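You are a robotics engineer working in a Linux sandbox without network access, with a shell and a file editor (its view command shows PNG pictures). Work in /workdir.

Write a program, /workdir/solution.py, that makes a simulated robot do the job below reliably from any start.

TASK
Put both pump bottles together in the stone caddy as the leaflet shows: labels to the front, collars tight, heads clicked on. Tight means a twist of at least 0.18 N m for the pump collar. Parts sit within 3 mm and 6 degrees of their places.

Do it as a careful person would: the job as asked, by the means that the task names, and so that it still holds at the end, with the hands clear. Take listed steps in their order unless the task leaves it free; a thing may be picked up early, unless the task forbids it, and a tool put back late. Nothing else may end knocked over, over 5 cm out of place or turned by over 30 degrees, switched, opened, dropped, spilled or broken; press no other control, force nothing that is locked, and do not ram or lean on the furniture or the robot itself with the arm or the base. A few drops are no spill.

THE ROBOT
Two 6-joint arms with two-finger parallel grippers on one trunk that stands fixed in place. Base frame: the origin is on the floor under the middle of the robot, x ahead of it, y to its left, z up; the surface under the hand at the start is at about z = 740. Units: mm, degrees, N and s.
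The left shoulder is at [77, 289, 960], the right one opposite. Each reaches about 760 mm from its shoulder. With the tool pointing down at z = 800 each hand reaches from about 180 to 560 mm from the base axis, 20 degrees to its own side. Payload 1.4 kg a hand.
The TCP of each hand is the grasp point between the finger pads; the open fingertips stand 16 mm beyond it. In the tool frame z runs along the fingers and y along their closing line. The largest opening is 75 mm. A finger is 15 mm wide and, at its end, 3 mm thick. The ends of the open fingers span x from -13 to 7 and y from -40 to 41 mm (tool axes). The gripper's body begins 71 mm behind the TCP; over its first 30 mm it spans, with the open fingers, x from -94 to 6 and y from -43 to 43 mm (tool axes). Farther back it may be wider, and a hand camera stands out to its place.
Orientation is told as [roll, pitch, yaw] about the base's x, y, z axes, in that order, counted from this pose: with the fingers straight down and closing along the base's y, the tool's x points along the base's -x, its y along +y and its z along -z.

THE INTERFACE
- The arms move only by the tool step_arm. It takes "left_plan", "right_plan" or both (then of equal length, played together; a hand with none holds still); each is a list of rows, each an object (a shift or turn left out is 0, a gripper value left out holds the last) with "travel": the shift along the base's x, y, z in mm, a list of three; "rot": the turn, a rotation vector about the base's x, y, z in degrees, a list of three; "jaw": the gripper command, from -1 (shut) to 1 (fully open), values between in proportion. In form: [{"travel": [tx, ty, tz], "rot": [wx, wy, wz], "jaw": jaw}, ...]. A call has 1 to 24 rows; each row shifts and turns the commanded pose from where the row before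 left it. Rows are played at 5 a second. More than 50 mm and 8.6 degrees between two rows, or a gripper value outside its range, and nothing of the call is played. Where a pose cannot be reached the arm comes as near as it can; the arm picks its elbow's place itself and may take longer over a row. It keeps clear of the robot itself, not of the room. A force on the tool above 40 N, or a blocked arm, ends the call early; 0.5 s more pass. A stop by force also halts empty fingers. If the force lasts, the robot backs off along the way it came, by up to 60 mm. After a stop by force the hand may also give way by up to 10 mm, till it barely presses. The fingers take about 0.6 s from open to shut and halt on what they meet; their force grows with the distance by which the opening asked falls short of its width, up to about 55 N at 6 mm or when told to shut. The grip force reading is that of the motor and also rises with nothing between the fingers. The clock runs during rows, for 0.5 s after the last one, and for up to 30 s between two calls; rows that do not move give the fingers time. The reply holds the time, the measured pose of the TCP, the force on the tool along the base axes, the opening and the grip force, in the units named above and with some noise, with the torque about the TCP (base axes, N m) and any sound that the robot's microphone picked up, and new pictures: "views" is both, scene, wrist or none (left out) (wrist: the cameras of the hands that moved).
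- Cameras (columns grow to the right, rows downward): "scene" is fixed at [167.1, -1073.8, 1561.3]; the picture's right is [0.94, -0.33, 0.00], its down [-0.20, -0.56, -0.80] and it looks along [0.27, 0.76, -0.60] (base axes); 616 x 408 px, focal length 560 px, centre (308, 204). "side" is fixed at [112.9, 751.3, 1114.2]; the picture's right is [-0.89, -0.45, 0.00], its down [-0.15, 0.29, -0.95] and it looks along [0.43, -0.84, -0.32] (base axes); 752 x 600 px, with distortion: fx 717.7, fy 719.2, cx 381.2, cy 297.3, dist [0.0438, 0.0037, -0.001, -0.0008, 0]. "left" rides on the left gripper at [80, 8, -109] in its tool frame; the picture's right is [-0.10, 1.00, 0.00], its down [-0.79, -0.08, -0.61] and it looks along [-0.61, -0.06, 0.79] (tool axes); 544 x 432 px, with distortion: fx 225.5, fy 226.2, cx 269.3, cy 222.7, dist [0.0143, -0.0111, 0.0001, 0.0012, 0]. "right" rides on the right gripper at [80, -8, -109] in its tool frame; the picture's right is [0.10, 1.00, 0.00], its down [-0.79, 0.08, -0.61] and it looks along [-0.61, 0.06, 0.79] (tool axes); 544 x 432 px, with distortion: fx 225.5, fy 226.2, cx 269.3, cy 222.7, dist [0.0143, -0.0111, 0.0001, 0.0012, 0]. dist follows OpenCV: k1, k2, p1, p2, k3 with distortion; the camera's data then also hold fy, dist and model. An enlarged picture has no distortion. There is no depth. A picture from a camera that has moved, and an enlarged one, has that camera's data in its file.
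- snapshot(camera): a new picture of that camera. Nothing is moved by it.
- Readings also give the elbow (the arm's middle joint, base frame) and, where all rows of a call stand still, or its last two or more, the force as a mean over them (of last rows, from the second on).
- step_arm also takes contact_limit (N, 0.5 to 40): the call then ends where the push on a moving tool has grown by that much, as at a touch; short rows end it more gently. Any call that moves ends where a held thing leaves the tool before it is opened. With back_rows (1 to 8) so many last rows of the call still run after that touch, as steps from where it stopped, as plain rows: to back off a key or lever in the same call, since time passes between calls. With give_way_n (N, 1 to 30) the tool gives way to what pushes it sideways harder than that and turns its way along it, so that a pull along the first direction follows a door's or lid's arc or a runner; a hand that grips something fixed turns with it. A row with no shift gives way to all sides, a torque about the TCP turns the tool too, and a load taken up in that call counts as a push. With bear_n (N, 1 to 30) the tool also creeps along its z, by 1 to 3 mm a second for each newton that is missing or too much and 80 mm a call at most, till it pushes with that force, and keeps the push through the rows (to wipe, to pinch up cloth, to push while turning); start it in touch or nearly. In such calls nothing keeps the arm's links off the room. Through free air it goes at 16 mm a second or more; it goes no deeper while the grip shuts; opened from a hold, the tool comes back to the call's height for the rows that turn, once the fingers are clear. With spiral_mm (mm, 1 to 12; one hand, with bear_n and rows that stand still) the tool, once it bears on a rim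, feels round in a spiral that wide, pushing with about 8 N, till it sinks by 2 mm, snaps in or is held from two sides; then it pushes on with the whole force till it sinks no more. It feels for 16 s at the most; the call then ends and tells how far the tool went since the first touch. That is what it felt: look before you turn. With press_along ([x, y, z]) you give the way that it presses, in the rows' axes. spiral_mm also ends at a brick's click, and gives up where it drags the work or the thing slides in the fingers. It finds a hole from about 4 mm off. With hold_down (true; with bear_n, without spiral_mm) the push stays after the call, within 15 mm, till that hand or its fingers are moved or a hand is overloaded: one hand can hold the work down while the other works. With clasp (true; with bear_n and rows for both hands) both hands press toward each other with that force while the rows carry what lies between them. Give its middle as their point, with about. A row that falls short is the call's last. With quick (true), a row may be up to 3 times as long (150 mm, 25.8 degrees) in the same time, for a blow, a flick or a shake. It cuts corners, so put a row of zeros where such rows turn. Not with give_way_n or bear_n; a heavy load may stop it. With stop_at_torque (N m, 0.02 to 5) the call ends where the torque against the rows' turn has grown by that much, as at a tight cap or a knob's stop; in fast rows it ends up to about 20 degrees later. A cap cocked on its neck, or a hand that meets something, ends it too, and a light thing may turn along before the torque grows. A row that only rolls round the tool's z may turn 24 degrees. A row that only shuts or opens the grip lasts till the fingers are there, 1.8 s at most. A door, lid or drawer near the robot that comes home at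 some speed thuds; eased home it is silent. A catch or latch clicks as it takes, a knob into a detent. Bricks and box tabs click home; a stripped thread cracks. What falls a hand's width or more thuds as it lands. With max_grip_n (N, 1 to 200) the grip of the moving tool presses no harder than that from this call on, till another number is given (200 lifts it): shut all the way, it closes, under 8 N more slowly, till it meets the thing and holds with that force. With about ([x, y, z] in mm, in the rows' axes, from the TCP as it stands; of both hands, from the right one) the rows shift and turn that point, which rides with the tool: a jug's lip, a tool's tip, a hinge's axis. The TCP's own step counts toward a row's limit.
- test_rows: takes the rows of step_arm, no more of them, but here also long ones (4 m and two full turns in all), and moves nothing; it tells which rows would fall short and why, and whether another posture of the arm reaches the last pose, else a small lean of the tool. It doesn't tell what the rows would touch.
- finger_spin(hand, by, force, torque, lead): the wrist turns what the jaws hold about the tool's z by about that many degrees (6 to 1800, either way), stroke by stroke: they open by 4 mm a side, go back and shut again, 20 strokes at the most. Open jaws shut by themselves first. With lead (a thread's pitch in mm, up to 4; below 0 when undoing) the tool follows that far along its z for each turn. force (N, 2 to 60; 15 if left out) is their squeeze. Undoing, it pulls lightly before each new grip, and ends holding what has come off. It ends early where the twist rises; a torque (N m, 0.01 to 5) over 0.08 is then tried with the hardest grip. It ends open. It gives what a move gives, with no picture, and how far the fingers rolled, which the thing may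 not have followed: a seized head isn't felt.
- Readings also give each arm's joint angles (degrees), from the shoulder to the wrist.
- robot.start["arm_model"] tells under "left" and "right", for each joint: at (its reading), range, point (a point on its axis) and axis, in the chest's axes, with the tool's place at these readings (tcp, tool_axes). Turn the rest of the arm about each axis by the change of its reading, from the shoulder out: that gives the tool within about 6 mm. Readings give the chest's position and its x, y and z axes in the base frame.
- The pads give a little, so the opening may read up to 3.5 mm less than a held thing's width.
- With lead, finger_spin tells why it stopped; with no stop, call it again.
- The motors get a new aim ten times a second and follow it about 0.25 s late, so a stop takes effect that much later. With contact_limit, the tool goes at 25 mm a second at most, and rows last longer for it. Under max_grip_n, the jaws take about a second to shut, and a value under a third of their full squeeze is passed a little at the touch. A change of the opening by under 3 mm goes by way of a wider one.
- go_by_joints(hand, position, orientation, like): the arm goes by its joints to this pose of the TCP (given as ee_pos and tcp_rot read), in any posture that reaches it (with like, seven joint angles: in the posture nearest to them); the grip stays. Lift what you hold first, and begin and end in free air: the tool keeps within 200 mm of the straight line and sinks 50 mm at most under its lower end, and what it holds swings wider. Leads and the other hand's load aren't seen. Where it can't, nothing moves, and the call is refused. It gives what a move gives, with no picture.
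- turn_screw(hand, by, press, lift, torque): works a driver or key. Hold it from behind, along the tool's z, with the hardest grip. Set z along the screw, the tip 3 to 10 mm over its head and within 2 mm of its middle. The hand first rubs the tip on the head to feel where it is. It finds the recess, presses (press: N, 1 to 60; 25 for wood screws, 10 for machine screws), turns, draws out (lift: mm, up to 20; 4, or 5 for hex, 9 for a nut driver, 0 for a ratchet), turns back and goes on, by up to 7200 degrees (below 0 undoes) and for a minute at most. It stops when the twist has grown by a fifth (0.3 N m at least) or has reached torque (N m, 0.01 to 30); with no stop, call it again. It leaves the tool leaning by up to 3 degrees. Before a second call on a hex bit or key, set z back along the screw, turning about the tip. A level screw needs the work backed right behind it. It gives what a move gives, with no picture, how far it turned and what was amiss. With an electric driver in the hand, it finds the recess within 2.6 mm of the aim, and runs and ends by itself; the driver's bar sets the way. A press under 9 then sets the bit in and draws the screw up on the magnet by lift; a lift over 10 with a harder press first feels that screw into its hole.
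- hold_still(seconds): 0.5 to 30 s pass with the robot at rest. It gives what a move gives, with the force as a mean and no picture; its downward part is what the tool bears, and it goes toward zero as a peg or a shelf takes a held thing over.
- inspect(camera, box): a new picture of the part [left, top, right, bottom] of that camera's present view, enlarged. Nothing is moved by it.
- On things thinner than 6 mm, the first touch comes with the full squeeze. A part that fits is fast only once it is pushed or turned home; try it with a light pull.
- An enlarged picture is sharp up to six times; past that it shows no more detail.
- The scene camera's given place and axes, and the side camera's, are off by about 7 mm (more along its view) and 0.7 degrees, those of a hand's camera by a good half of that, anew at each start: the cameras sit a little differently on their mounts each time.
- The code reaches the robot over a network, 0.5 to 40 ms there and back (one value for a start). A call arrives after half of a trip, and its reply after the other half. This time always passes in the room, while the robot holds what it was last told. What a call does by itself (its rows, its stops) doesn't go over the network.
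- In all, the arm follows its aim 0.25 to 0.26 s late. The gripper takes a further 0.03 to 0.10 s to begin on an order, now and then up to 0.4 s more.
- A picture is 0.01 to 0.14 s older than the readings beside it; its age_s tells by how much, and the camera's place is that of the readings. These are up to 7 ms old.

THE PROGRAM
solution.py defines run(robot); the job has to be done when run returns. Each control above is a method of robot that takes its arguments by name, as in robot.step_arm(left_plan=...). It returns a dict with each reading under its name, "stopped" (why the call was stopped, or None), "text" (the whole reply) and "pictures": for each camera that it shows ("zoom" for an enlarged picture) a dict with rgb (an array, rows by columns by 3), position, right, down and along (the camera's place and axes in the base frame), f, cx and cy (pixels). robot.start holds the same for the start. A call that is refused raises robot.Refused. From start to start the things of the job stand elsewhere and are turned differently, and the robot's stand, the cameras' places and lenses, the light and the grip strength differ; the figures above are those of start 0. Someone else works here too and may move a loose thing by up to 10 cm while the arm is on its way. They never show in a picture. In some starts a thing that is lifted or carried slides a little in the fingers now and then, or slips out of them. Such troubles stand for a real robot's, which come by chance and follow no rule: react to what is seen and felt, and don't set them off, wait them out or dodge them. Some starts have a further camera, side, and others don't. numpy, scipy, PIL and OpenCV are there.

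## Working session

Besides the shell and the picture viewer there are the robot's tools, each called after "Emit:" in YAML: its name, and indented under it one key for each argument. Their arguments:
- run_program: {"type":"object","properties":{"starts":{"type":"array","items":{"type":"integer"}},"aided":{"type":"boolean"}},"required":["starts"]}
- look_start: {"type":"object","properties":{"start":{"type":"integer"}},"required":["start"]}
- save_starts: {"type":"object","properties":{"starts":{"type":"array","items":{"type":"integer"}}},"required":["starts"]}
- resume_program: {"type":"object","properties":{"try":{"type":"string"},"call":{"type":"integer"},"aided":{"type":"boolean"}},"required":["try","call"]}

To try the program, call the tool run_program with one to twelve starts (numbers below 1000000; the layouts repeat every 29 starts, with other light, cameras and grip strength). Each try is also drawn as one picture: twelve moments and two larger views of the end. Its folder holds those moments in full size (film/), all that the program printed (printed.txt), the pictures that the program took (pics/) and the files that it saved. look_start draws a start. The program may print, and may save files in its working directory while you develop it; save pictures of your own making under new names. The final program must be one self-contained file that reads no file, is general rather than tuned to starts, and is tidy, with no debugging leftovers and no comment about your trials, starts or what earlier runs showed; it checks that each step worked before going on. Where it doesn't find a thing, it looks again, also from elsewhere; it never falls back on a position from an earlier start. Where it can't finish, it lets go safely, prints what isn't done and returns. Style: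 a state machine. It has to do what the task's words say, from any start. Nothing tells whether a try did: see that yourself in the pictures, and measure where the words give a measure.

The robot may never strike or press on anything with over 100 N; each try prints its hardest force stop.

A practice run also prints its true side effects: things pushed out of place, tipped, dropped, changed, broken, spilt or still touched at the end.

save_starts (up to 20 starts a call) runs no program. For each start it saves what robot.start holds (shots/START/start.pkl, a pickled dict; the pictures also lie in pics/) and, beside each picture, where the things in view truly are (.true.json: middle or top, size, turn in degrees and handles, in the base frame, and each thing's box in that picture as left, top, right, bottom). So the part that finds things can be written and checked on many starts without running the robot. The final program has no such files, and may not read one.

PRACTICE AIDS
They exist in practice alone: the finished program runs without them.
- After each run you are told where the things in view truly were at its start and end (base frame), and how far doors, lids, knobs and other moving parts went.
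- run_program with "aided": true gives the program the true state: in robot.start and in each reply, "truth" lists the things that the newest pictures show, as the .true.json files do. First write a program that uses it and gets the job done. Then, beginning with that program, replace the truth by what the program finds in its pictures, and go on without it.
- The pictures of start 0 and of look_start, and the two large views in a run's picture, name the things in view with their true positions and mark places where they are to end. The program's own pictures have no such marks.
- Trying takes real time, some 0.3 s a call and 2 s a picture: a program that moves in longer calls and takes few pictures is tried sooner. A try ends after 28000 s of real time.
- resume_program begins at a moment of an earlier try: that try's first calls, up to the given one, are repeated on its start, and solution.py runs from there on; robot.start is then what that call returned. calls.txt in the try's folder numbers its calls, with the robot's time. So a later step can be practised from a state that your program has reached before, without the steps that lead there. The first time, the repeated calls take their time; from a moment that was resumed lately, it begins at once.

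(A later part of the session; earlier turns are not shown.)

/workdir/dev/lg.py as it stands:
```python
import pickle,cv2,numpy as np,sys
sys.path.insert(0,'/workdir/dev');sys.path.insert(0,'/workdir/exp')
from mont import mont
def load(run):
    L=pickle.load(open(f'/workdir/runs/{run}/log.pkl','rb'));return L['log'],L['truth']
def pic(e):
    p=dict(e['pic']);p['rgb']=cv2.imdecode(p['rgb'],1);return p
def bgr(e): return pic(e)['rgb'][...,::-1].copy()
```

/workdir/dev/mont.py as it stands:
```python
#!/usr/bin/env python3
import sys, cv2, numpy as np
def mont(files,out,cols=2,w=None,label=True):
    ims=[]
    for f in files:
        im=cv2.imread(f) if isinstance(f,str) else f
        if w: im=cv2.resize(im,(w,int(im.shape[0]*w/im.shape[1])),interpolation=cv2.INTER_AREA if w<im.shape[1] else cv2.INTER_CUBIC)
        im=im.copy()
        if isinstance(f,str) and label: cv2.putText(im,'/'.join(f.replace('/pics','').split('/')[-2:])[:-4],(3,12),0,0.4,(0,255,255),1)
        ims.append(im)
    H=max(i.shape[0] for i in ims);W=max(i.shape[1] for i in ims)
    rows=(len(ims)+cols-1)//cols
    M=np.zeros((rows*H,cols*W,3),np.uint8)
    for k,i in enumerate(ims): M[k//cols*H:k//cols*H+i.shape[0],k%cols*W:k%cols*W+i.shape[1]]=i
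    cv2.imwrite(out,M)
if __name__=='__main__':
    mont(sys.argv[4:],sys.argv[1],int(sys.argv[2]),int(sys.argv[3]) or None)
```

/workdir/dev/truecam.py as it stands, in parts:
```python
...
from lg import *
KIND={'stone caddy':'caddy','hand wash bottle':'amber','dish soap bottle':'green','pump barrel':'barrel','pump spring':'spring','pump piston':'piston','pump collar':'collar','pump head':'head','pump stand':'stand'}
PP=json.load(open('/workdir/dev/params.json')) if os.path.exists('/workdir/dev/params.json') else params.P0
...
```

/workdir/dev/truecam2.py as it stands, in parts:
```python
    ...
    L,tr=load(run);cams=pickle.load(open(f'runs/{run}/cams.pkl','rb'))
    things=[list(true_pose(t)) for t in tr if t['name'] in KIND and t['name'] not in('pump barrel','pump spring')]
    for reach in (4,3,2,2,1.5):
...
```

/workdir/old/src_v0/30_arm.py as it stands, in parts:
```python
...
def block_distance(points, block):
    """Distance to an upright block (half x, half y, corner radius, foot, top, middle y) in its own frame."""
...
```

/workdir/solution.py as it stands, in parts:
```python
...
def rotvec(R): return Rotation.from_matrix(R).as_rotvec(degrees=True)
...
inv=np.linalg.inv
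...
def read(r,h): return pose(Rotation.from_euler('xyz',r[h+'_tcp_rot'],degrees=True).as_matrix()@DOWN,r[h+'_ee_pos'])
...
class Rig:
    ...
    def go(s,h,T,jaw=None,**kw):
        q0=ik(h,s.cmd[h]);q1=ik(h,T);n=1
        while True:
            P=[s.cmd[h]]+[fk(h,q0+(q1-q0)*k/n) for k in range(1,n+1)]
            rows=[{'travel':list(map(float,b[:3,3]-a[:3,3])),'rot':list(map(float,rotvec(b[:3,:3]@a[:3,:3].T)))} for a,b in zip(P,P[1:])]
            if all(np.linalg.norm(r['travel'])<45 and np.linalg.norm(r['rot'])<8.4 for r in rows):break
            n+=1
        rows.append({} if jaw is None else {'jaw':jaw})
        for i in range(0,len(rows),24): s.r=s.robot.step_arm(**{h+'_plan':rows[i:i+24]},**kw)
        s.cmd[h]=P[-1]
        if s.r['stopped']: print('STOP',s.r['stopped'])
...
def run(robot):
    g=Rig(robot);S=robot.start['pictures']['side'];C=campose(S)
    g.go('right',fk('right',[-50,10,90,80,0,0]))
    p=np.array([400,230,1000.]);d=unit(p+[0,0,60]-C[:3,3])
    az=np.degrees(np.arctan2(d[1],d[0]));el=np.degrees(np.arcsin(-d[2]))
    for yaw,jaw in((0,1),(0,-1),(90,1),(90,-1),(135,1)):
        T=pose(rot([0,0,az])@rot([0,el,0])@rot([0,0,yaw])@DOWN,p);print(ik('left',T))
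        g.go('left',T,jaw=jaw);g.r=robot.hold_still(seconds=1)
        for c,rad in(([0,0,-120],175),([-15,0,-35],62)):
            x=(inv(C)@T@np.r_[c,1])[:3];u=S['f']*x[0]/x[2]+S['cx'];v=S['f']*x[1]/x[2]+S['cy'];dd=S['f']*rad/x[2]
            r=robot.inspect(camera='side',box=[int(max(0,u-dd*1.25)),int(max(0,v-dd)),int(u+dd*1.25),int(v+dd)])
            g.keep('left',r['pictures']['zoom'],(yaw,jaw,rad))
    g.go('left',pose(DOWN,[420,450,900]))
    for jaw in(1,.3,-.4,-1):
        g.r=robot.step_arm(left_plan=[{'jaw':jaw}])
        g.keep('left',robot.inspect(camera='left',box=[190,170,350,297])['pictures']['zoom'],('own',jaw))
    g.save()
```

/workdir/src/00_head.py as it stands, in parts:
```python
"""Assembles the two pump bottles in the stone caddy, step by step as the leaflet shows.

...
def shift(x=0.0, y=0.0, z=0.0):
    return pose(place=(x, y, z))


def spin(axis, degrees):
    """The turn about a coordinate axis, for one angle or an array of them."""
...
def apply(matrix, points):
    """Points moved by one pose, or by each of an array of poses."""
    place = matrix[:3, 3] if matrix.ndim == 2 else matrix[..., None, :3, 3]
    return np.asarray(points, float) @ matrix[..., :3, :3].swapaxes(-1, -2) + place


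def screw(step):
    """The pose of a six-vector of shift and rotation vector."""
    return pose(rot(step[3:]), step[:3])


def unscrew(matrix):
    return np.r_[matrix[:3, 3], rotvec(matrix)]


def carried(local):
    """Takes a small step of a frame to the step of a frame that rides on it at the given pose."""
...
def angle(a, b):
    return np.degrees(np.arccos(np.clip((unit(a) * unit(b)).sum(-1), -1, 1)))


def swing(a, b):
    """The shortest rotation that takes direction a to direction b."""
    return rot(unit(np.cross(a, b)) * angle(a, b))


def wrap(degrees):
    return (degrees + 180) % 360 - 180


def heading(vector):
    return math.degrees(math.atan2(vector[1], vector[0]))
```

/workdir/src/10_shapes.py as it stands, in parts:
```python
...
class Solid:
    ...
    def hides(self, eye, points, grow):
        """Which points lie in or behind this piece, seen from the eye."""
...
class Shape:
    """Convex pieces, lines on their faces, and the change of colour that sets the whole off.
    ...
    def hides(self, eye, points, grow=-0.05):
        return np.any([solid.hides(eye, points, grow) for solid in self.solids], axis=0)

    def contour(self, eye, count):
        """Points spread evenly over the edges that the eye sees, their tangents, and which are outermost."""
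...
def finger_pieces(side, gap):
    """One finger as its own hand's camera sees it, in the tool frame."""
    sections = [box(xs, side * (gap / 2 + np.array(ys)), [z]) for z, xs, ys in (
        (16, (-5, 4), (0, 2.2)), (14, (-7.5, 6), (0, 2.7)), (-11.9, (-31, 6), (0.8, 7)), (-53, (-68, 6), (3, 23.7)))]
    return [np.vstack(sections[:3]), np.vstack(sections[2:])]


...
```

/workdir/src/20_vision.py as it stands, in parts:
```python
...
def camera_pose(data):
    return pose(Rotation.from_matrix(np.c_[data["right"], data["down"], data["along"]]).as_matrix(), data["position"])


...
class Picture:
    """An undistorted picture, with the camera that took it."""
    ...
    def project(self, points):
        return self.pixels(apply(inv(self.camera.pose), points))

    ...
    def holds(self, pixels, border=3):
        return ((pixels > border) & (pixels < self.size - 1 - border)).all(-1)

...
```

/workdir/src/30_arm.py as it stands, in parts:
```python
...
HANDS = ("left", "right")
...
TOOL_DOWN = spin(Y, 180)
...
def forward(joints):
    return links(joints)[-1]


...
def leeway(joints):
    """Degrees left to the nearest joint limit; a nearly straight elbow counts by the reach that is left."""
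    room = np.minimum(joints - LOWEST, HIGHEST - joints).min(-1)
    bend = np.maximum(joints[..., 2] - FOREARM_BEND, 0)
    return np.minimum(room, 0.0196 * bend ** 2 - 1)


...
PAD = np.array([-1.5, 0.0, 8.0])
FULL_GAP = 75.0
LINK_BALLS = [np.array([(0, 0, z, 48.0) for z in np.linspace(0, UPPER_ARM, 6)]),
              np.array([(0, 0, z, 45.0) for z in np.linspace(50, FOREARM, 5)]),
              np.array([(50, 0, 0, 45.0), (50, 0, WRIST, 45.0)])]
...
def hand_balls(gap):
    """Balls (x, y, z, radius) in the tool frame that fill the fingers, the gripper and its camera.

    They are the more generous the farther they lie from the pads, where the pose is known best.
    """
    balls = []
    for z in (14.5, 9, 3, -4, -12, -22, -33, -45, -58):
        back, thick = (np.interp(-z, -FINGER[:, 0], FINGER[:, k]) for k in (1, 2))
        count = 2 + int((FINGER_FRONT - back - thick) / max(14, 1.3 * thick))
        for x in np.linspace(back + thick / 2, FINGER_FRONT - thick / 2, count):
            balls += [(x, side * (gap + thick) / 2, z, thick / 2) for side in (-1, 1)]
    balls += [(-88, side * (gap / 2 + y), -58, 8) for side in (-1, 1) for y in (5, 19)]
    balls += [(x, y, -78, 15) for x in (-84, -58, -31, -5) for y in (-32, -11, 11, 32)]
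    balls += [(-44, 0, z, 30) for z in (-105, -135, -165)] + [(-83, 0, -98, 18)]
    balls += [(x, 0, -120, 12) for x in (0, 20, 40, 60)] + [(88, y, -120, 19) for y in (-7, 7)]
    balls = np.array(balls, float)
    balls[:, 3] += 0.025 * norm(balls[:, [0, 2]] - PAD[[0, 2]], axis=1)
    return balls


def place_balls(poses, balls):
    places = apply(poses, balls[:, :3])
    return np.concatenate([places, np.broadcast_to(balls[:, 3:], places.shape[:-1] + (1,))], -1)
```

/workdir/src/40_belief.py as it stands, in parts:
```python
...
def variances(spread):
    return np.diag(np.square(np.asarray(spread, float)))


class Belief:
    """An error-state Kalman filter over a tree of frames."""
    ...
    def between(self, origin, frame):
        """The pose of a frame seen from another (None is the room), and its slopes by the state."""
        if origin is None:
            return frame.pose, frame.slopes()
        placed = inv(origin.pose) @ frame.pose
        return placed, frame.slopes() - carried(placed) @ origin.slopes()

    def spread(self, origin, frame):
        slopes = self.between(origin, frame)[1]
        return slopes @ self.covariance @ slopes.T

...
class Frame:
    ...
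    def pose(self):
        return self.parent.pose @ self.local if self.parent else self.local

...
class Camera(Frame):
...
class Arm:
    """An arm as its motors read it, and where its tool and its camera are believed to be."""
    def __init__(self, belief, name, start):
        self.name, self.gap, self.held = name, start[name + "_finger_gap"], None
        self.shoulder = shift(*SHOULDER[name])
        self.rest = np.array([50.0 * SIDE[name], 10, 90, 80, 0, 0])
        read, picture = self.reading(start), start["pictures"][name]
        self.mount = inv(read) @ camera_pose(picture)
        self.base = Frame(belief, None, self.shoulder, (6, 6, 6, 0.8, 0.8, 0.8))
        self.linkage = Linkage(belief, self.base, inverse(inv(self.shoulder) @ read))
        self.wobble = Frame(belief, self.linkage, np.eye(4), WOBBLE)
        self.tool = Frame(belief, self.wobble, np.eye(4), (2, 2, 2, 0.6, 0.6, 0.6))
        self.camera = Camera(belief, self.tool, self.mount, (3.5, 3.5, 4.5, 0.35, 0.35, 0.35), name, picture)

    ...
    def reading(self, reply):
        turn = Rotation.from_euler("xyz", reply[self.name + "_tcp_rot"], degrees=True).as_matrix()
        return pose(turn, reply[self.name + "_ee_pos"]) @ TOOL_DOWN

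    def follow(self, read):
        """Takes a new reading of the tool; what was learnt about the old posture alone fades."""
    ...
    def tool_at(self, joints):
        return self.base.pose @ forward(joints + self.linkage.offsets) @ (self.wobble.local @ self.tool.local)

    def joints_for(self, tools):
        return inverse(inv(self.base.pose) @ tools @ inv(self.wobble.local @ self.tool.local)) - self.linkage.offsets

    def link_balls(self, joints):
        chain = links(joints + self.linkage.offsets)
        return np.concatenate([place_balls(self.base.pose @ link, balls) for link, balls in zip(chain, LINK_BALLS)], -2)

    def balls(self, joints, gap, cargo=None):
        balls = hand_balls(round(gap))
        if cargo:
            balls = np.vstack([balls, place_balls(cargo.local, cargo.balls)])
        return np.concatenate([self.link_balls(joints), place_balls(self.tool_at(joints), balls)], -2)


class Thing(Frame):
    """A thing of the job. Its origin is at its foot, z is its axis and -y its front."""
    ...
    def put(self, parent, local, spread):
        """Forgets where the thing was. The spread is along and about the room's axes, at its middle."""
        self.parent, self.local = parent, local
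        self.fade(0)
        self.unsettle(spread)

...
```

```bash
cd /workdir
python - <<'E'
s=open('src/40_belief.py').read()
s=s.replace("return np.concatenate([self.link_balls(joints), place_balls(self.tool_at(joints), balls)], -2)","return np.concatenate([place_balls(self.tool_at(joints), balls), self.link_balls(joints)], -2)")
open('src/40_belief.py','w').write(s)
s=open('src/30_arm.py').read()
s=s.replace("FULL_GAP = 75.0\n","FULL_GAP = 75.0\nTIP_BALLS = 14\n").replace("where the pose is known best.\n","where the pose is known best.\n    The first TIP_BALLS of them are the fingertips.\n")
open('src/30_arm.py','w').write(s)
E
cat > src/45_scene.py <<'E'
# ---------------------------------------------------------------------------- the scene

BOTTLES = ("amber", "green")
PUMP_PARTS = ("barrel", "spring", "piston", "collar", "head")
DARK_KINDS = ("caddy", "collar", "head")


class Scene:
    """The arms, the cameras and the things, with what hides or blocks what."""

    def __init__(self, start):
        self.belief = belief = Belief()
        self.arms = [Arm(belief, name, start) for name in HANDS]
        self.fixed_cameras = [Camera(belief, None, camera_pose(data), (6, 6, 12, 0.6, 0.6, 0.6), name, data)
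                              for name, data in start["pictures"].items() if name in ("scene", "side")]
        self.things = [Thing(belief, kind) for kind in ("caddy", "stand") + BOTTLES + 2 * PUMP_PARTS]
        self.caddy = self.things[0]
        self.barriers = []

    def of_kind(self, kind):
        return [thing for thing in self.things if thing.kind == kind]

    def known(self):
        return [thing for thing in self.things if thing.known]

    def other(self, arm):
        return self.arms[arm is self.arms[0]]

    def occlusion(self, camera, thing):
        """A test of which points near the thing, given in the camera's frame, cannot be made out.

        A dark thing is lost in front of other dark things as well as behind them.
        """
        back = inv(camera.pose)
        middle = apply(back, thing.middle)
        dark = thing.kind in DARK_KINDS
        covers = [(other.shape, other.pose, 1.0, dark and other.kind in DARK_KINDS)
                  for other in self.known() if other is not thing]
        balls = np.zeros((0, 4))
        for arm in self.arms:
            tool, grow = arm.tool.pose, 1.0 if camera is arm.camera else 3.0
            covers += [(shape, tool @ shift(y=side * arm.gap / 2), grow, dark) for side, shape in FINGER_SHAPES.items()]
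            covers.append((GRIPPER_SHAPE, tool, grow, dark))
            if camera is not arm.camera:
                balls = np.vstack([balls, place_balls(back, arm.link_balls(arm.joints))])
        near = []
        for shape, placed, grow, behind in covers:
            centre = apply(back @ placed, shape.middle)
            size = sum(math.asin(min(1, radius / norm(place))) for radius, place
                       in ((shape.radius, centre), (thing.shape.radius + 20, middle)))
            if angle(centre, middle) * DEG < size:
                near.append((shape, inv(back @ placed), grow, 4 if behind else 1))

        def hidden(points):
            reach = np.clip(points @ balls[:, :3].T / (points * points).sum(1, keepdims=True), 0, 1)
            result = (norm(reach[..., None] * points[:, None] - balls[:, :3], axis=2) < balls[:, 3]).any(1)
            for shape, into, grow, stretch in near:
                result |= shape.hides(into[:3, 3], apply(into, stretch * points), grow)
            return result

        return hidden

    def obstacles(self, ignore=()):
        return self.barriers + [(thing.pose, thing.blocks) for thing in self.known() if thing not in ignore]

    @staticmethod
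    def distances(balls, obstacles):
        """The distance of each ball to the table or the nearest obstacle, as far as that is under 40 mm."""
        flat = balls.reshape(-1, 4)
        points, radii = np.ascontiguousarray(flat[:, :3]), flat[:, 3]
        room = points[:, 2] - TABLE - radii
        squares = (points * points).sum(1)
        for placed, blocks in obstacles:
            size = max(norm([b.half_x, b.half_y + abs(b.y), max(b.top, -b.foot)]) for b in blocks)
            origin = placed[:3, 3]
            near = np.flatnonzero(squares - 2 * points @ origin + origin @ origin < (size + 40 + radii) ** 2)
            if len(near):
                local = apply(inv(placed), points[near])
                for block in blocks:
                    room[near] = np.minimum(room[near], block_distance(local, block) - radii[near])
        return room.reshape(balls.shape[:-1])


E
cat > src/50_rig.py <<'E'
# ---------------------------------------------------------------------------- moving and looking

ROW_TRAVEL, ROW_TURN, MAX_ROWS = 45.0, 8.2, 24


class Setback(Exception):
    """A step did not go as planned."""


class Rig:
    """Talks to the robot, and keeps the scene up to date with its replies."""

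    def __init__(self, robot, scene):
        self.robot, self.scene, self.reply = robot, scene, robot.start

    def play(self, arm, rows, **options):
        """Plays the rows; returns why they were stopped, or None."""
        for first in range(0, len(rows), MAX_ROWS):
            self.reply = self.robot.step_arm(**{arm.name + "_plan": rows[first:first + MAX_ROWS]}, **options)
            for each in self.scene.arms:
                each.follow(each.reading(self.reply))
                each.gap = self.reply[each.name + "_finger_gap"]
            if self.reply["stopped"]:
                break
        return self.reply["stopped"]

    @staticmethod
    def rows(postures, pace):
        """Rows along straight lines in joint space, starting and ending gently."""
        postures = np.array(postures)
        knots = np.arange(len(postures))

        def steps(at):
            tools = forward(np.stack([np.interp(at, knots, joint) for joint in postures.T], 1))
            return np.diff(tools[:, :3, 3], axis=0), rotvec(tools[1:] @ inv(tools[:-1]))

        fine = np.linspace(0, knots[-1], 20 * knots[-1] + 1)
        travel, turn = steps(fine)
        time = np.r_[0, np.maximum(norm(travel, axis=1) / ROW_TRAVEL, norm(turn, axis=1) / ROW_TURN).cumsum()] / pace
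        shares = np.ones(1) if time[-1] < 0.5 else np.r_[0.5, np.ones(math.ceil(time[-1]) - 1), 0.5]
        travel, turn = steps(np.interp(np.r_[0, shares.cumsum()] / shares.sum() * time[-1], time, fine))
        return [{"travel": a.tolist(), "rot": b.tolist()} for a, b in zip(travel, turn)]

    def drive(self, arm, postures, pace=1.0, gap=None):
        rows = self.rows([arm.joints, *postures], pace)
        if gap is not None:
            rows[0]["jaw"] = self.jaw(gap)
        if self.play(arm, rows):
            raise Setback(f"the {arm.name} arm was stopped")

    @staticmethod
    def line(arm, goal):
        """Postures that take the tool straight to the goal."""
        start = arm.tool.pose
        step = unscrew(inv(start) @ goal)
        parts = np.linspace(0, 1, 2 + int(norm(step) / 12))[1:]
        return arm.joints_for(np.array([start @ screw(part * step) for part in parts]))

    def glide(self, arm, goal, pace=0.35):
        postures = self.line(arm, goal)
        if leeway(postures).min() < -2:
            raise Setback(f"the {arm.name} arm does not reach")
        self.drive(arm, postures, pace)

    def settle(self, arm, goal, within=0.4, pace=0.35):
        """Glides to the goal, and makes up for what the joints' friction holds back."""
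        for _ in range(4):
            miss = unscrew(inv(arm.tool.pose) @ goal)
            if norm(miss[:3]) < within and norm(miss[3:]) < 2 * within:
                return
            self.glide(arm, goal, pace)

    def rise(self, arm, height, pace=0.4):
        """Straight up, as far as the arm reaches."""
        postures = self.line(arm, shift(z=height) @ arm.tool.pose)
        postures = postures[np.minimum.accumulate(leeway(postures)) > min(-0.5, leeway(arm.joints))]
        if len(postures):
            self.drive(arm, postures, pace)

    @staticmethod
    def jaw(gap):
        return float(np.clip(2 * gap / FULL_GAP - 1, -1, 1))

    def grip(self, arm, force):
        self.play(arm, [{"jaw": -1.0}], max_grip_n=force)

    def open(self, arm, gap):
        self.play(arm, [{"jaw": self.jaw(gap)}])

    def picture(self, camera, points=None, margin=0.0):
        """A new picture, enlarged around the points if any are given; None if they are out of view."""
        if points is None:
            data = self.robot.snapshot(camera=camera.name)["pictures"][camera.name]
        else:
            local = apply(inv(camera.pose), points)
            if local[:, 2].min() < 30:
                return None
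            pixels = camera.f * local[:, :2] / local[:, 2:] + camera.centre
            low, high = np.maximum(pixels.min(0), 0), np.minimum(pixels.max(0), camera.size)
            if (high <= low).any():
                return None
            wanted = high - low + 2 * margin * camera.f / local[:, 2].mean()
            size = camera.size * np.clip((wanted / camera.size).max(), 1 / 6, 1)
            corner = np.clip((low + high - size) / 2, 0, camera.size - size)
            frame = np.round(np.r_[corner, corner + size]).astype(int).tolist()
            data = self.robot.inspect(camera=camera.name, box=frame)["pictures"]["zoom"]
        for arm in self.scene.arms:
            if camera is arm.camera:
                arm.follow(camera_pose(data) @ inv(arm.mount))
        return Picture(camera, data)


class Eyes:
    """Measures where things are whose place is roughly known."""

    def __init__(self, rig, scene):
        self.rig, self.scene, self.belief = rig, scene, scene.belief

    def fit(self, picture, frame, shape, hidden):
        placed = self.belief.between(picture.camera, frame)[0]
        middle = apply(placed, shape.middle)
        along_view = carried(inv(pose(swing(UP, middle), middle)) @ placed)
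        across, deep = 0.1 + 0.0002 * norm(middle), 0.006 * norm(middle)
        floor = along_view @ variances((across, across, deep, 0.5, 0.5, 0.2)) @ along_view.T
        fit = Fit(picture, shape, placed, self.belief.spread(picture.camera, frame) + floor, hidden)
        fit.absorb = lambda: self.belief.absorb(picture.camera, frame, fit.step, fit.information, floor)
        return fit

    def find_fingers(self, arm, picture):
        """Learns how the camera sits on its hand from the outline of the fingers."""
        shape = Shape(finger_pieces(-1, arm.gap) + finger_pieces(1, arm.gap), DARK)
        mount = arm.camera.local
        fit = self.fit(picture, arm.tool, shape, lambda points: GRIPPER_SHAPE.hides(mount[:3, 3], apply(mount, points)))
        if fit.match > 0.55:
            fit.absorb()
        return fit.match > 0.55

    def trial(self, picture, thing):
        return self.fit(picture, thing, thing.shape, self.scene.occlusion(picture.camera, thing))

    def sight(self, picture, thing):
        """True if the thing is seen about where it should be, False if it is not, None if it is hidden."""
        fit = self.trial(picture, thing)
        if fit.share < 0.2 or fit.information is None:
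            return None
        if fit.match < 0.6 or fit.surprise > 30:
            return False
        fit.absorb()
        return True

    def doubt(self, origin, thing):
        """The greatest standard deviation of the thing's middle, seen from another frame."""
        carry = carried(shift(*thing.shape.middle))[:3]
        return math.sqrt(np.linalg.eigvalsh(carry @ self.belief.spread(origin, thing) @ carry.T)[-1])

    def in_view(self, camera, thing):
        """The points of the thing's outline that the camera should see, and their share of the whole."""
        placed = inv(camera.pose) @ thing.pose
        points, _, outer = thing.shape.contour(inv(placed)[:3, 3], 80)
        local = apply(placed, points[outer])
        pixels = camera.f * local[:, :2] / np.maximum(local[:, 2:], 1) + camera.centre
        seen = (local[:, 2] > 30) & (pixels > 0).all(1) & (pixels < camera.size).all(1)
        seen[seen] = ~self.scene.occlusion(camera, thing)(local[seen])
        return apply(camera.pose, local[seen]), seen.sum() / max(len(seen), 1)

    def look(self, camera, *things, also=()):
        """One enlarged picture of the things, with a verdict on each; the others are measured if they show."""
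        views = [self.in_view(camera, thing) for thing in things]
        shown = [(thing, points) for thing, (points, share) in zip(things, views) if share > 0.15]
        picture = shown and self.rig.picture(camera, np.vstack([points for _, points in shown]),
                                             5 + 3 * max(self.doubt(camera, thing) for thing, _ in shown))
        if not picture:
            return [None] * len(things)
        for thing in also:
            self.sight(picture, thing)
        return [self.sight(picture, thing) for thing in things]


E
cat > src/55_plan.py <<'E'
# ---------------------------------------------------------------------------- planning

# How a part is handled: the height and the width at which it is gripped, the squeeze, the widest turn of the
# closing line away from its x axis, and whether its front matters. Then heights of its foot above that of its
# bottle: when it is clear of what it goes into, when it is let go, and in the end.
Handling = namedtuple("Handling", "grip width force skew facing clear release seat")
HANDLING = {
    "amber": Handling(104, 34, 30, 90, True, 26, 0, 0),
    "green": Handling(104, 34, 30, 90, True, 26, 0, 0),
    "barrel": Handling(96, 32.4, 30, 90, False, 108, 25, 14),
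    "spring": Handling(22, 16.8, 10, 90, False, 120, 109, 80),
    "piston": Handling(35, 11.2, 15, 90, False, 120, 107, 106),
    "collar": Handling(13, 41.4, 20, 90, False, 154, 102, 95),
    "head": Handling(18, 34, 30, 30, True, 154, 140, 135),
}
GRIP_TURNS, GRIP_LEANS = np.meshgrid(np.arange(0, 360, 10.0), np.arange(-120, 121, 7.5), indexing="ij")
FINGER_ROOM = 14.0
HOVER = 40.0
TRAVEL_ROOM = 28.0
JOINT_LEVERS = np.array([8.0, 8, 6, 4, 3, 2])

Move = namedtuple("Move", "cost arm thing grip goal final")


def grips(kind):
    """Tool poses in the part's frame: the closing line crosses its axis, and the fingers lean about that line."""
    return shift(z=HANDLING[kind].grip) @ spin(Z, GRIP_TURNS) @ TOOL_DOWN @ spin(Y, -GRIP_LEANS) @ shift(*-PAD)


def shortfall(value, comfortable, least):
    """A cost that rises from nothing at a comfortable value to one at the least that will do."""
    return np.where(value < least, np.inf, (np.maximum(comfortable - value, 0) / (comfortable - least)) ** 2)


class Planner:
    def __init__(self, scene):
        self.scene, self.random = scene, np.random.default_rng(0)

    def strain(self, arm, tools, lifts, gap, obstacles):
        """How near the arm comes to its limits and to obstacles at each tool pose and straight above it."""
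        joints = arm.joints_for(np.array([shift(z=lift) @ tools for lift in lifts]))
        cost = 4 * shortfall(leeway(joints).min(0), 20, 2)
        able = np.isfinite(cost)
        if able.any():
            room = self.scene.distances(arm.balls(joints[:, able], gap), obstacles).min(0)
            cost[able] += shortfall(room[:, :TIP_BALLS].min(1), 5, 0.5) + 4 * shortfall(room[:, TIP_BALLS:].min(1), 14, 1)
        return cost

    def grip_costs(self, arm, thing, placed, lift, ignore=()):
        """The cost of each grip on the part at this pose."""
        handling = HANDLING[thing.kind]
        tools = placed @ grips(thing.kind)
        obstacles = self.scene.obstacles((thing, *ignore)) + [(placed, thing.blocks)]
        cost = np.full(GRIP_TURNS.shape, np.inf)
        fit = (abs(wrap(2 * GRIP_TURNS)) <= 2 * handling.skew) & (tools[..., Z, Z] < 0.3)
        cost[fit] = self.strain(arm, tools[fit], (0, lift / 2, lift), handling.width + FINGER_ROOM, obstacles)
        return cost + 6 * tools[..., Z, Y] ** 2

    def fitting_costs(self, arm, thing, socket):
        """The cost of each grip for putting the part in, and the turn about the bottle's axis that goes with it."""
        handling = HANDLING[thing.kind]
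        lift = handling.clear - handling.release + 15
        cost = self.grip_costs(arm, thing, socket @ shift(z=handling.release), lift) + ((GRIP_LEANS - 20) / 50) ** 2
        if handling.facing:
            return cost + (wrap(2 * GRIP_TURNS) / 80) ** 2 * (handling.skew < 90), 0 * GRIP_TURNS
        return np.broadcast_to(cost.min(0), cost.shape), GRIP_TURNS[cost.argmin(0), 0] - GRIP_TURNS

    def free_spots(self, thing):
        """A few places on the table where the part can be put down for a better grip."""
        spots = np.array([(x, y, TABLE + 100, 0) for x in range(320, 561, 20) for y in range(-440, 441, 20)], float)
        obstacles = self.scene.obstacles([thing])
        room = np.min([block_distance(apply(inv(placed), spots[:, :3] - 85 * UP), block)
                       for placed, blocks in obstacles for block in blocks], axis=0)
        cramped = 200 * shortfall(room - thing.shape.radius, 60, 10)
        wishes = [(380, -300), (380, 300), (330, 0), (460, -380), (460, 380)]
        return [spots[np.argmin(cramped + norm(spots[:, :2] - wish, axis=1)), :2] for wish in wishes]

    def moves(self, thing, socket, detours):
        """Ways to take the part to its place; with detours, ways to put it down where it can be gripped anew."""
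        start, all_grips = thing.pose, grips(thing.kind)
        picks = {arm: self.grip_costs(arm, thing, start, HOVER) for arm in self.scene.arms}
        fittings = {arm: self.fitting_costs(arm, thing, socket) for arm in self.scene.arms}
        moves = []
        for arm, (cost, turns) in fittings.items():
            best = np.unravel_index(np.argmin(picks[arm] + cost), cost.shape)
            moves.append(Move((picks[arm] + cost)[best], arm, thing, all_grips[best], socket @ spin(Z, turns[best]), True))
        for spot, turn in itertools.product(self.free_spots(thing) if detours else (), range(0, 360, 30)):
            rest = shift(*spot) @ spin(Z, turn) @ shift(*-thing.middle[:2]) @ start
            costs = {arm: self.grip_costs(arm, thing, rest, HOVER) for arm in self.scene.arms}
            onward = min((costs[arm] + fittings[arm][0]).min() for arm in costs)
            for arm, cost in costs.items():
                best = np.unravel_index(np.argmin(picks[arm] + cost), cost.shape)
                moves.append(Move((picks[arm] + cost)[best] + onward + 2, arm, thing, all_grips[best], rest, False))
        return [move for move in moves if np.isfinite(move.cost)]

    def route(self, arm, goal, gap):
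        """Postures that lead to the goal clear of everything, by a road map whose edges are tested when needed."""
        cargo, other = arm.held, self.scene.other(arm)
        obstacles = self.scene.obstacles([cargo])
        neighbour = other.balls(other.joints, other.gap)
        neighbour = neighbour[neighbour[:, 3] > 11]
        ends = np.array([arm.joints, goal])

        def tilts(joints):
            return angle((arm.tool_at(joints) @ cargo.local)[..., :3, Z], UP)

        def room(joints):
            balls = arm.balls(joints, gap, cargo)
            big = balls[:, balls[0, :, 3] > 11][:, ::2, None]
            apart = (norm(big[..., :3] - neighbour[:, :3], axis=-1) - big[..., 3] - neighbour[:, 3]).min((1, 2))
            free = np.minimum(self.scene.distances(balls, obstacles).min(1), apart - 20)
            return np.where(tilts(joints) > tilts(ends).max() + 25, -99, free) if cargo and cargo.kind in BOTTLES else free

        def is_free(joints):
            away = norm((joints[:, None] - ends) * JOINT_LEVERS, axis=2)
            return room(joints) >= np.minimum(TRAVEL_ROOM, (end_room - 1 + 0.15 * away).min(1))

        end_room = room(ends)
        along = np.linspace(*ends, 5)
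        tools = arm.tool_at(along)
        if cargo:
            upright = (tools @ cargo.local)[:, :3, Z]
            for tool, axis, wanted in zip(tools, upright, np.linspace(upright[0], upright[-1], 5)):
                tool[:3, :3] = swing(axis, wanted) @ tool[:3, :3]
        raised = arm.joints_for(np.array([shift(z=lift) @ tools for lift in (30, 70, 120, 180)])).reshape(-1, 6)
        scattered = self.random.normal(np.repeat(along, 16, 0) - (0, 15, 0, 0, 0, 0), (10, 15, 20, 20, 20, 20))
        nodes = np.vstack([raised, scattered, arm.rest])
        nodes = nodes[leeway(nodes) > 1]
        nodes = np.vstack([ends, nodes[is_free(nodes)]])
        lengths = norm((nodes[:, None] - nodes) * JOINT_LEVERS, axis=2) + 60
        tested = set()
        for _ in range(400):
            following = dijkstra(lengths, indices=1, return_predecessors=True)[1]
            if following[0] < 0:
                break
            path = [0]
            while path[-1] != 1:
                path.append(following[path[-1]])
            for a, b in zip(path, path[1:]):
                if (a, b) not in tested and not is_free(np.linspace(nodes[a], nodes[b], int(lengths[a, b] / 18))).all():
                    lengths[a, b] = lengths[b, a] = np.inf
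                    break
                tested.add((a, b))
            else:
                return nodes[path[1:]]
        raise Setback(f"the {arm.name} arm has no free way")


E
cat > src/70_job.py <<'E'
# ---------------------------------------------------------------------------- the job

POCKET_FLOOR = 6.0
E
cat > dev/lib.py <<'E'
import glob as _g
for _f in sorted(_g.glob('/workdir/src/*.py')): exec(compile(open(_f).read(),_f,'exec'))
np.set_printoptions(precision=2,suppress=True,linewidth=200)
E
cat > dev/build.py <<'E'
#!/usr/bin/env python3
"""build.py [extra dev files...]  -> solution.py (no args: the clean final program)"""
import glob,sys
s=''.join(open(f).read() for f in sorted(glob.glob('/workdir/src/*.py'))).rstrip('\n')+'\n'
for f in sys.argv[1:]: s+='\n\n'+(open(f).read() if f.endswith('.py') else f)+'\n'
compile(s,'solution.py','exec');open('/workdir/solution.py','w').write(s);print(len(s.splitlines()),'lines')
E
cat > dev/wrap.py <<'E'
import os as _os, time as _time, pickle as _pickle
np.set_printoptions(precision=1,suppress=True,linewidth=220)
class DEV:
    f=None;n=0;calls=0;truth={};t=0;pics=True;raw=False
def log(*a):
    if DEV.f is None: DEV.f=open('log.txt','w');_os.makedirs('ov',exist_ok=True)
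    print(f'[{DEV.calls} t{DEV.t:.0f} c{_time.process_time():.0f}]',*[round(float(x),2) if isinstance(x,(float,np.floating)) else x for x in a],file=DEV.f,flush=True)
KIND={'stone caddy':'caddy','hand wash bottle':'amber','dish soap bottle':'green','pump barrel':'barrel','pump spring':'spring','pump piston':'piston','pump collar':'collar','pump head':'head','pump stand':'stand'}
class Spy:
    def __init__(s,robot): s._r=robot;s.start=robot.start;s.Refused=robot.Refused;DEV.truth=robot.start.get('truth') or []
    def __getattr__(s,name):
        def call(**kw):
            r=getattr(s._r,name)(**kw);DEV.calls+=1;DEV.t=r.get('time',DEV.t);DEV.last=r
            if r.get('pictures'): DEV.truth=r.get('truth') or []
            if name=='step_arm':
                h='left' if 'left_plan' in kw else 'right';rows=kw[h+'_plan']
                extra=[l for l in r['text'].splitlines() if not l.startswith(('left_','right_','time','chest'))]
                log('   ',h,len(rows),'rows',np.sum([x.get('travel',[0,0,0]) for x in rows],0),{k:v for k,v in kw.items() if 'plan' not in k} or '','->',np.array(r[h+'_ee_pos']),'F',np.array(r[h+'_contact_force']),'T',r[h+'_ft_torque'],'gap',r[h+'_finger_gap'],r[h+'_grasp_force'],'STOP '+str(r['stopped']) if r['stopped'] else '',' | '.join(extra)[:400])
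            return r
        return call
def true_of(thing):
    c=[t for t in DEV.truth if KIND.get(t['name'])==thing.kind]
    return min(c,key=lambda t:norm(t['centre']-thing.middle)) if c else None
def centre_of(thing):
    p=apply(thing.pose,thing.shape.points);return thing.middle
def tell(thing):
    t=true_of(thing);T=thing.pose
    return f"{thing.kind} at {thing.middle} tilt {angle(T[:3,2],UP):.1f} yaw {heading(T[:3,0]):.1f}"+(f" TRUE d={thing.middle-t['centre']} tilt {t.get('tilt')} yaw {t['yaw']}" if t else '')
def overlay(picture,fit,label,coil=False):
    im=(fit.picture.smooth.clip(0,255).astype(np.uint8) if coil else picture.rgb)[...,::-1].copy()
    t=fit.trace;found=getattr(fit,'found',None)
    if found is None or len(found)!=len(t.pixels): found=np.zeros(len(t.pixels),bool)
    for x,o,f in zip(t.pixels,t.outer,found): cv2.circle(im,tuple(int(v) for v in np.round(x)),1,((0,255,0) if o else (255,255,0)) if f else ((0,0,255) if o else (255,0,255)),-1)
    cv2.putText(im,label,(3,18),0,.6,(0,255,255),2);return im
_fit=Eyes.fit
def _devfit(self,picture,frame,shape,hidden):
    fit=_fit(self,picture,frame,shape,hidden);DEV.n+=1;kind=getattr(frame,'kind','fingers')
    label=f'{DEV.n} {picture.camera.name} {kind} m{fit.match:.2f} s{fit.share:.2f} x{fit.surprise:.0f}'
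    if DEV.pics: log('  fit',label,'step',fit.step,f'scale {fit.scale:.1f}');cv2.imwrite(f'ov/{DEV.n:03d}.jpg',overlay(picture,fit,label),[1,88])
    ab=fit.absorb
    def absorb():
        ab()
        if kind!='fingers': log('      ',tell(frame))
    fit.absorb=absorb
    return fit
Eyes.fit=_devfit
E
cat > dev/t1.py <<'E'
# replay of the survey runs through the filter
import sys,os;sys.path.insert(0,'/workdir/dev')
exec(open('/workdir/dev/lib.py').read());exec(open('/workdir/dev/wrap.py').read())
from lg import *
os.makedirs('/workdir/tmp/t1',exist_ok=True);os.chdir('/workdir/tmp/t1');log('start')
run=sys.argv[1];L,tr=load(run);st=pickle.load(open(f'/workdir/shots/{run.split("start")[1]}/start.pkl','rb'))
sc=Scene(st);ey=Eyes(None,sc);DEV.truth=tr;rng=np.random.default_rng(0)
for a in sc.arms: ey.find_fingers(a,Picture(a.camera,st['pictures'][a.name]))
for t in tr:
    k=KIND.get(t['name'])
    if k and k!='barrel':
        th=[x for x in sc.of_kind(k) if not x.known][0];T=shift(*t['centre'][:2]+rng.normal(0,5,2),740)@spin(Z,t['yaw'])
        if k=='head': T=T@shift(y=10.5)
        th.put(None,T,(10,10,.2,.2,.2,0 if k in PUMP_PARTS[:4] else 5));th.known=True
for c in sc.fixed_cameras:
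    p=Picture(c,st['pictures'][c.name])
    for th in sc.known()[:4]: ey.sight(p,th)
R=[]
for e in L:
    a=sc.arms[HANDS.index(e['h'])];d=pic(e);a.follow(camera_pose(d)@inv(a.mount));a.gap=e['r'][a.name+'_finger_gap'];p=Picture(a.camera,d)
    o=sc.other(a);o.follow(o.reading(e['r']))
    wide='wide' in str(e['tag'])
    for th in sc.known():
        if (th.shape.radius>50 or not wide) and p.holds(p.project(th.middle),20) and apply(inv(a.camera.pose),th.middle)[2]>50:
            R.append((th.kind,ey.sight(p,th)))
print(Counter(R))
for th in sc.known(): print(tell(th))
for a in sc.arms: print(a.linkage.offsets,unscrew(inv(a.shoulder)@a.base.local),unscrew(a.tool.local))
print(_time.process_time(),DEV.n)
E
export OMP_NUM_THREADS=1 OPENBLAS_NUM_THREADS=1; python dev/t1.py 004_start5
```

```text
Counter({('caddy', True): 180, ('stand', True): 64, ('spring', False): 60, ('amber', True): 51, ('green', True): 38, ('spring', True): 23, ('green', None): 6, ('piston', True): 1})
caddy at [551.8 -94.2 757.3] tilt 0.1 yaw -69.8 TRUE d=[ 1.8 -2.2  1.3] tilt 0 yaw -70.0
stand at [ 623.9 -318.5  778.3] tilt 0.2 yaw -90.0 TRUE d=[ 1.9 -3.5  0.3] tilt 0 yaw -90.0
amber at [493.7  77.8 794.5] tilt 0.1 yaw 6.7 TRUE d=[ 1.7 -1.2  0.5] tilt 0 yaw 7.0
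green at [671.  197.4 794. ] tilt 0.1 yaw 111.5 TRUE d=[ 3.  -0.6 -0. ] tilt 0 yaw 111.0
spring at [ 478.3 -343.2  753. ] tilt 0.0 yaw 129.0 TRUE d=[-2.7  1.8  0. ] tilt 0 yaw 129.0
piston at [ 409.1 -221.6  764. ] tilt 0.0 yaw -96.0 TRUE d=[ 1.1 -2.6 -0. ] tilt 0 yaw -96.0
collar at [374.8 -46.7 754.6] tilt 0.0 yaw 155.0 TRUE d=[-6.2 -3.7 -0.4] tilt 0 yaw 155.0
head at [491.3 183.4 752.5] tilt 0.0 yaw -60.0 TRUE d=[-2.7 -1.6  0.5] tilt 0 yaw -60.0
spring at [ 663.9 -140.2  752.8] tilt 0.1 yaw 104.0 TRUE d=[ 1.9 -3.2 -0.2] tilt 0 yaw 104.0
piston at [ 353.4 -403.1  764. ] tilt 0.0 yaw 44.0 TRUE d=[-11.6  -1.1   0. ] tilt 0 yaw 44.0
collar at [414.1 129.2 754.6] tilt 0.0 yaw 112.0 TRUE d=[ 2.1  5.2 -0.4] tilt 0 yaw 112.0
head at [446.4 321.8 752.5] tilt 0.0 yaw -112.0 TRUE d=[-0.6  6.8  0.5] tilt 0 yaw -112.0
[-0.3  0.3 -0.4 -0.6 -2.3  2.7] [-2.4 -5.2  0.5  0.2  0.1 -0.3] [ 0.7  0.2 -2.  -0.2  0.1  0.2]
[-0.   0.8 -0.3 -1.7  0.  -0.4] [-7.1  0.1  0.4 -0.4 -0.7 -0. ] [ 0.6 -0.7 -2.8  0.1 -0.2 -0.1]
10.856527961 433
```

```bash
cd /workdir; export OMP_NUM_THREADS=1 OPENBLAS_NUM_THREADS=1; grep "fit" tmp/t1/log.txt | grep -E "spring|fingers" | awk 'NR<4||NR%4==0' | cut -c1-150; cat > dev/ov.sh <<'E'
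#!/bin/bash
# ov.sh dir cols width n1 n2 ...
d=$1;c=$2;w=$3;shift 3;f=();for n in "$@"; do f+=($(printf "$d/ov/%03d.jpg" $((10#$n)))); done
python /workdir/dev/mont.py /workdir/tmp/a.png $c $w "${f[@]}"
E
chmod +x dev/ov.sh; sed -i "s/if isinstance(f,str) and label:/if isinstance(f,str) and label and '\/ov\/' not in f:/" dev/mont.py; dev/ov.sh tmp/t1 4 400 $(grep "fit" tmp/t1/log.txt | grep spring | awk 'NR%7==0{print $5}')
```

```text
[0 t0 c1]   fit 1 left fingers m0.80 s0.55 x6 step [-8.3 -2.8  5.7  0.3 -0.5  0.1] scale 1.6
[0 t0 c1]   fit 2 right fingers m0.91 s0.56 x1 step [ 2.7  2.2 -0.6 -0.  -0.1 -0.1] scale 1.6
[0 t0 c1]   fit 15 left spring m0.42 s1.00 x0 step [-5.7 -0.9 -0.6 -0.1 -0.   0. ] scale 1.4
[0 t0 c1]   fit 21 left spring m0.57 s1.00 x1 step [-7.3 -1.7 -0.7  0.   0.1 -0.1] scale 1.5
[0 t0 c2]   fit 43 left spring m0.48 s1.00 x0 step [-5.7 -2.1 -0.7 -0.1  0.1 -0. ] scale 1.5
[0 t0 c2]   fit 63 left spring m0.55 s1.00 x0 step [-6.3 -0.7 -0.1  0.   0.1 -0. ] scale 1.5
[0 t0 c3]   fit 86 left spring m0.58 s1.00 x1 step [-1.1 -0.4 -0.8 -0.1  0.  -0. ] scale 1.3
[0 t0 c3]   fit 107 left spring m0.42 s1.00 x1 step [-0.7 -0.4 -1.2 -0.1  0.   0. ] scale 1.4
[0 t0 c4]   fit 123 left spring m0.44 s1.00 x1 step [-0.8  0.1 -1.2  0.   0.1 -0. ] scale 1.7
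[0 t0 c4]   fit 143 left spring m0.50 s1.00 x1 step [-0.9 -0.4 -0.9 -0.1  0.   0. ] scale 1.8
[0 t0 c5]   fit 160 left spring m0.51 s1.00 x6 step [-0.7  0.9 -1.   0.1  0.3 -0.1] scale 1.9
[0 t0 c5]   fit 184 left spring m0.78 s1.00 x0 step [-1.3 -0.3 -0.8  0.   0.  -0. ] scale 1.5
[0 t0 c6]   fit 201 left spring m0.69 s1.00 x0 step [-0.3 -0.1 -0.4  0.1 -0.  -0. ] scale 1.6
[0 t0 c6]   fit 218 left spring m0.63 s1.00 x1 step [-0.6 -0.8 -0.9 -0.1 -0.   0. ] scale 1.7
[0 t0 c6]   fit 235 right spring m0.55 s1.00 x0 step [ 0.2 -0.9 -0.8 -0.1  0.1 -0. ] scale 1.3
[0 t0 c7]   fit 256 right spring m0.58 s0.94 x2 step [-0.1 -1.5 -1.2 -0.1  0.1 -0. ] scale 1.4
[0 t0 c7]   fit 272 right spring m0.54 s0.73 x8 step [-1.3 -1.1 -1.   0.   0.  -0.2] scale 1.5
[0 t0 c8]   fit 288 right spring m0.62 s1.00 x1 step [-0.3 -1.1 -1.2 -0.1  0.   0.1] scale 1.4
[0 t0 c8]   fit 304 right spring m0.39 s1.00 x0 step [-0.  -0.3 -0.7 -0.   0.1  0. ] scale 1.6
[0 t0 c8]   fit 321 right spring m0.37 s1.00 x1 step [-0.6 -0.8 -1.2 -0.   0.1 -0.1] scale 1.4
[0 t0 c9]   fit 340 right spring m0.33 s1.00 x1 step [ 0.  -0.6 -1.1 -0.  -0.1  0. ] scale 1.6
[0 t0 c9]   fit 362 right spring m0.53 s1.00 x1 step [ 0.3 -0.5 -0.7  0.1 -0.1  0.1] scale 1.8
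[0 t0 c10]   fit 382 right spring m0.60 s1.00 x0 step [ 0.2 -0.6 -1.  -0.1  0.1 -0. ] scale 1.9
[0 t0 c10]   fit 411 right spring m0.53 s0.90 x0 step [ 0.4 -1.  -0.8 -0.  -0.   0. ] scale 2.0
```

View /workdir/tmp/a.png

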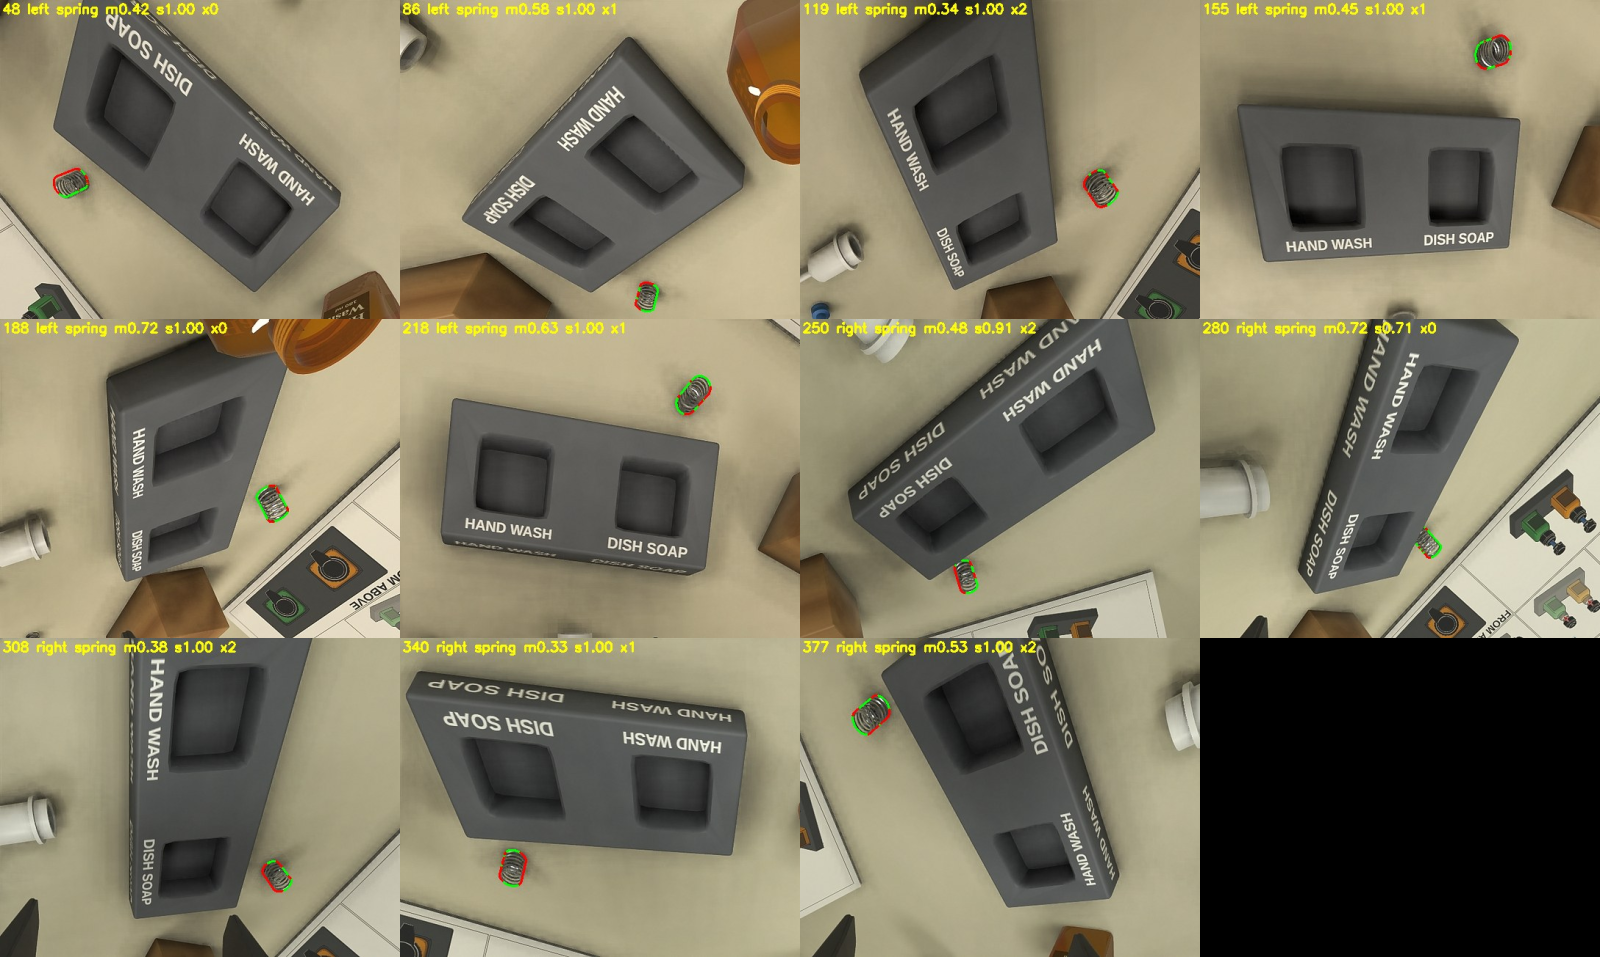

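```bash
cd /workdir; export OMP_NUM_THREADS=1 OPENBLAS_NUM_THREADS=1; python - <<'E'
s=open('dev/wrap.py').read()
s=s.replace("overlay(picture,fit,label),[1,88])","overlay(picture,fit,label,shape.coiled and 'COIL' in _os.environ),[1,88])")
open('dev/wrap.py','w').write(s)
E
rm -r tmp/t1; COIL=1 python dev/t1.py 005_start0; dev/ov.sh tmp/t1 5 320 $(grep "fit" tmp/t1/log.txt | grep spring | awk '{print $5}' | head -15)
```

```text
Counter({('caddy', True): 62, ('amber', True): 59, ('stand', True): 50, ('green', False): 40, ('piston', True): 32, ('head', True): 21, ('spring', True): 21, ('collar', True): 19, ('green', None): 11, ('spring', False): 10, ('stand', None): 8, ('amber', None): 7, ('green', True): 6, ('spring', None): 3, ('caddy', False): 2, ('caddy', None): 1, ('stand', False): 1, ('piston', False): 1, ('collar', None): 1, ('piston', None): 1})
caddy at [502.1 -44.5 756.8] tilt 0.1 yaw -110.9 TRUE d=[-0.9  0.5  0.8] tilt 0 yaw -111.0
stand at [ 571.3 -265.8  778. ] tilt 0.1 yaw -89.9 TRUE d=[-0.7 -0.8 -0. ] tilt 0 yaw -90.0
amber at [620.2 162.1 794.4] tilt 0.0 yaw -94.5 TRUE d=[0.2 1.1 0.4] tilt 0 yaw -94.0
green at [575.1 248.  794.1] tilt 0.1 yaw -107.9 TRUE d=[0.1 2.  0.1] tilt 0 yaw -108.0
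spring at [ 546.6 -381.5  753.2] tilt 0.1 yaw 36.0 TRUE d=[-0.4 -1.5  0.2] tilt 0 yaw 36.0
piston at [ 495.6 -222.   764.4] tilt 0.0 yaw 51.0 TRUE d=[-1.4  0.   0.4] tilt 0 yaw 51.0
collar at [321.2  46.5 754.8] tilt 0.0 yaw -71.0 TRUE d=[-1.8  0.5 -0.2] tilt 0 yaw -71.0
head at [485.7 178.9 752.2] tilt 0.2 yaw 162.5 TRUE d=[-1.3  1.9  0.2] tilt 0 yaw 162.0
spring at [ 696.6 -200.7  752.9] tilt 0.1 yaw -99.0 TRUE d=[ 0.6  0.3 -0.1] tilt 0 yaw -99.0
piston at [693.8 -70.9 763.9] tilt 0.1 yaw 157.0 TRUE d=[-0.2  0.1 -0.1] tilt 0 yaw 157.0
collar at [378.8 135.3 754.9] tilt 0.1 yaw -58.0 TRUE d=[-1.2  1.3 -0.1] tilt 0 yaw -58.0
head at [386.2 333.3 752.5] tilt 0.1 yaw -85.2 TRUE d=[-1.8  2.3  0.5] tilt 0 yaw -85.0
[-0.4  0.9 -0.  -1.6 -2.3  1.9] [-7.4 -0.8  1.6  0.2 -0.7 -0.4] [ 0.5 -0.  -1.4 -0.1 -0.1  0.2]
[-0.   0.9 -0.3  1.4 -0.6 -3.9] [ 4.5  1.2  0.1 -0.2 -0.6 -0. ] [ 1.6  0.  -1.4  0.   0.1 -0.2]
8.147707542 366
```

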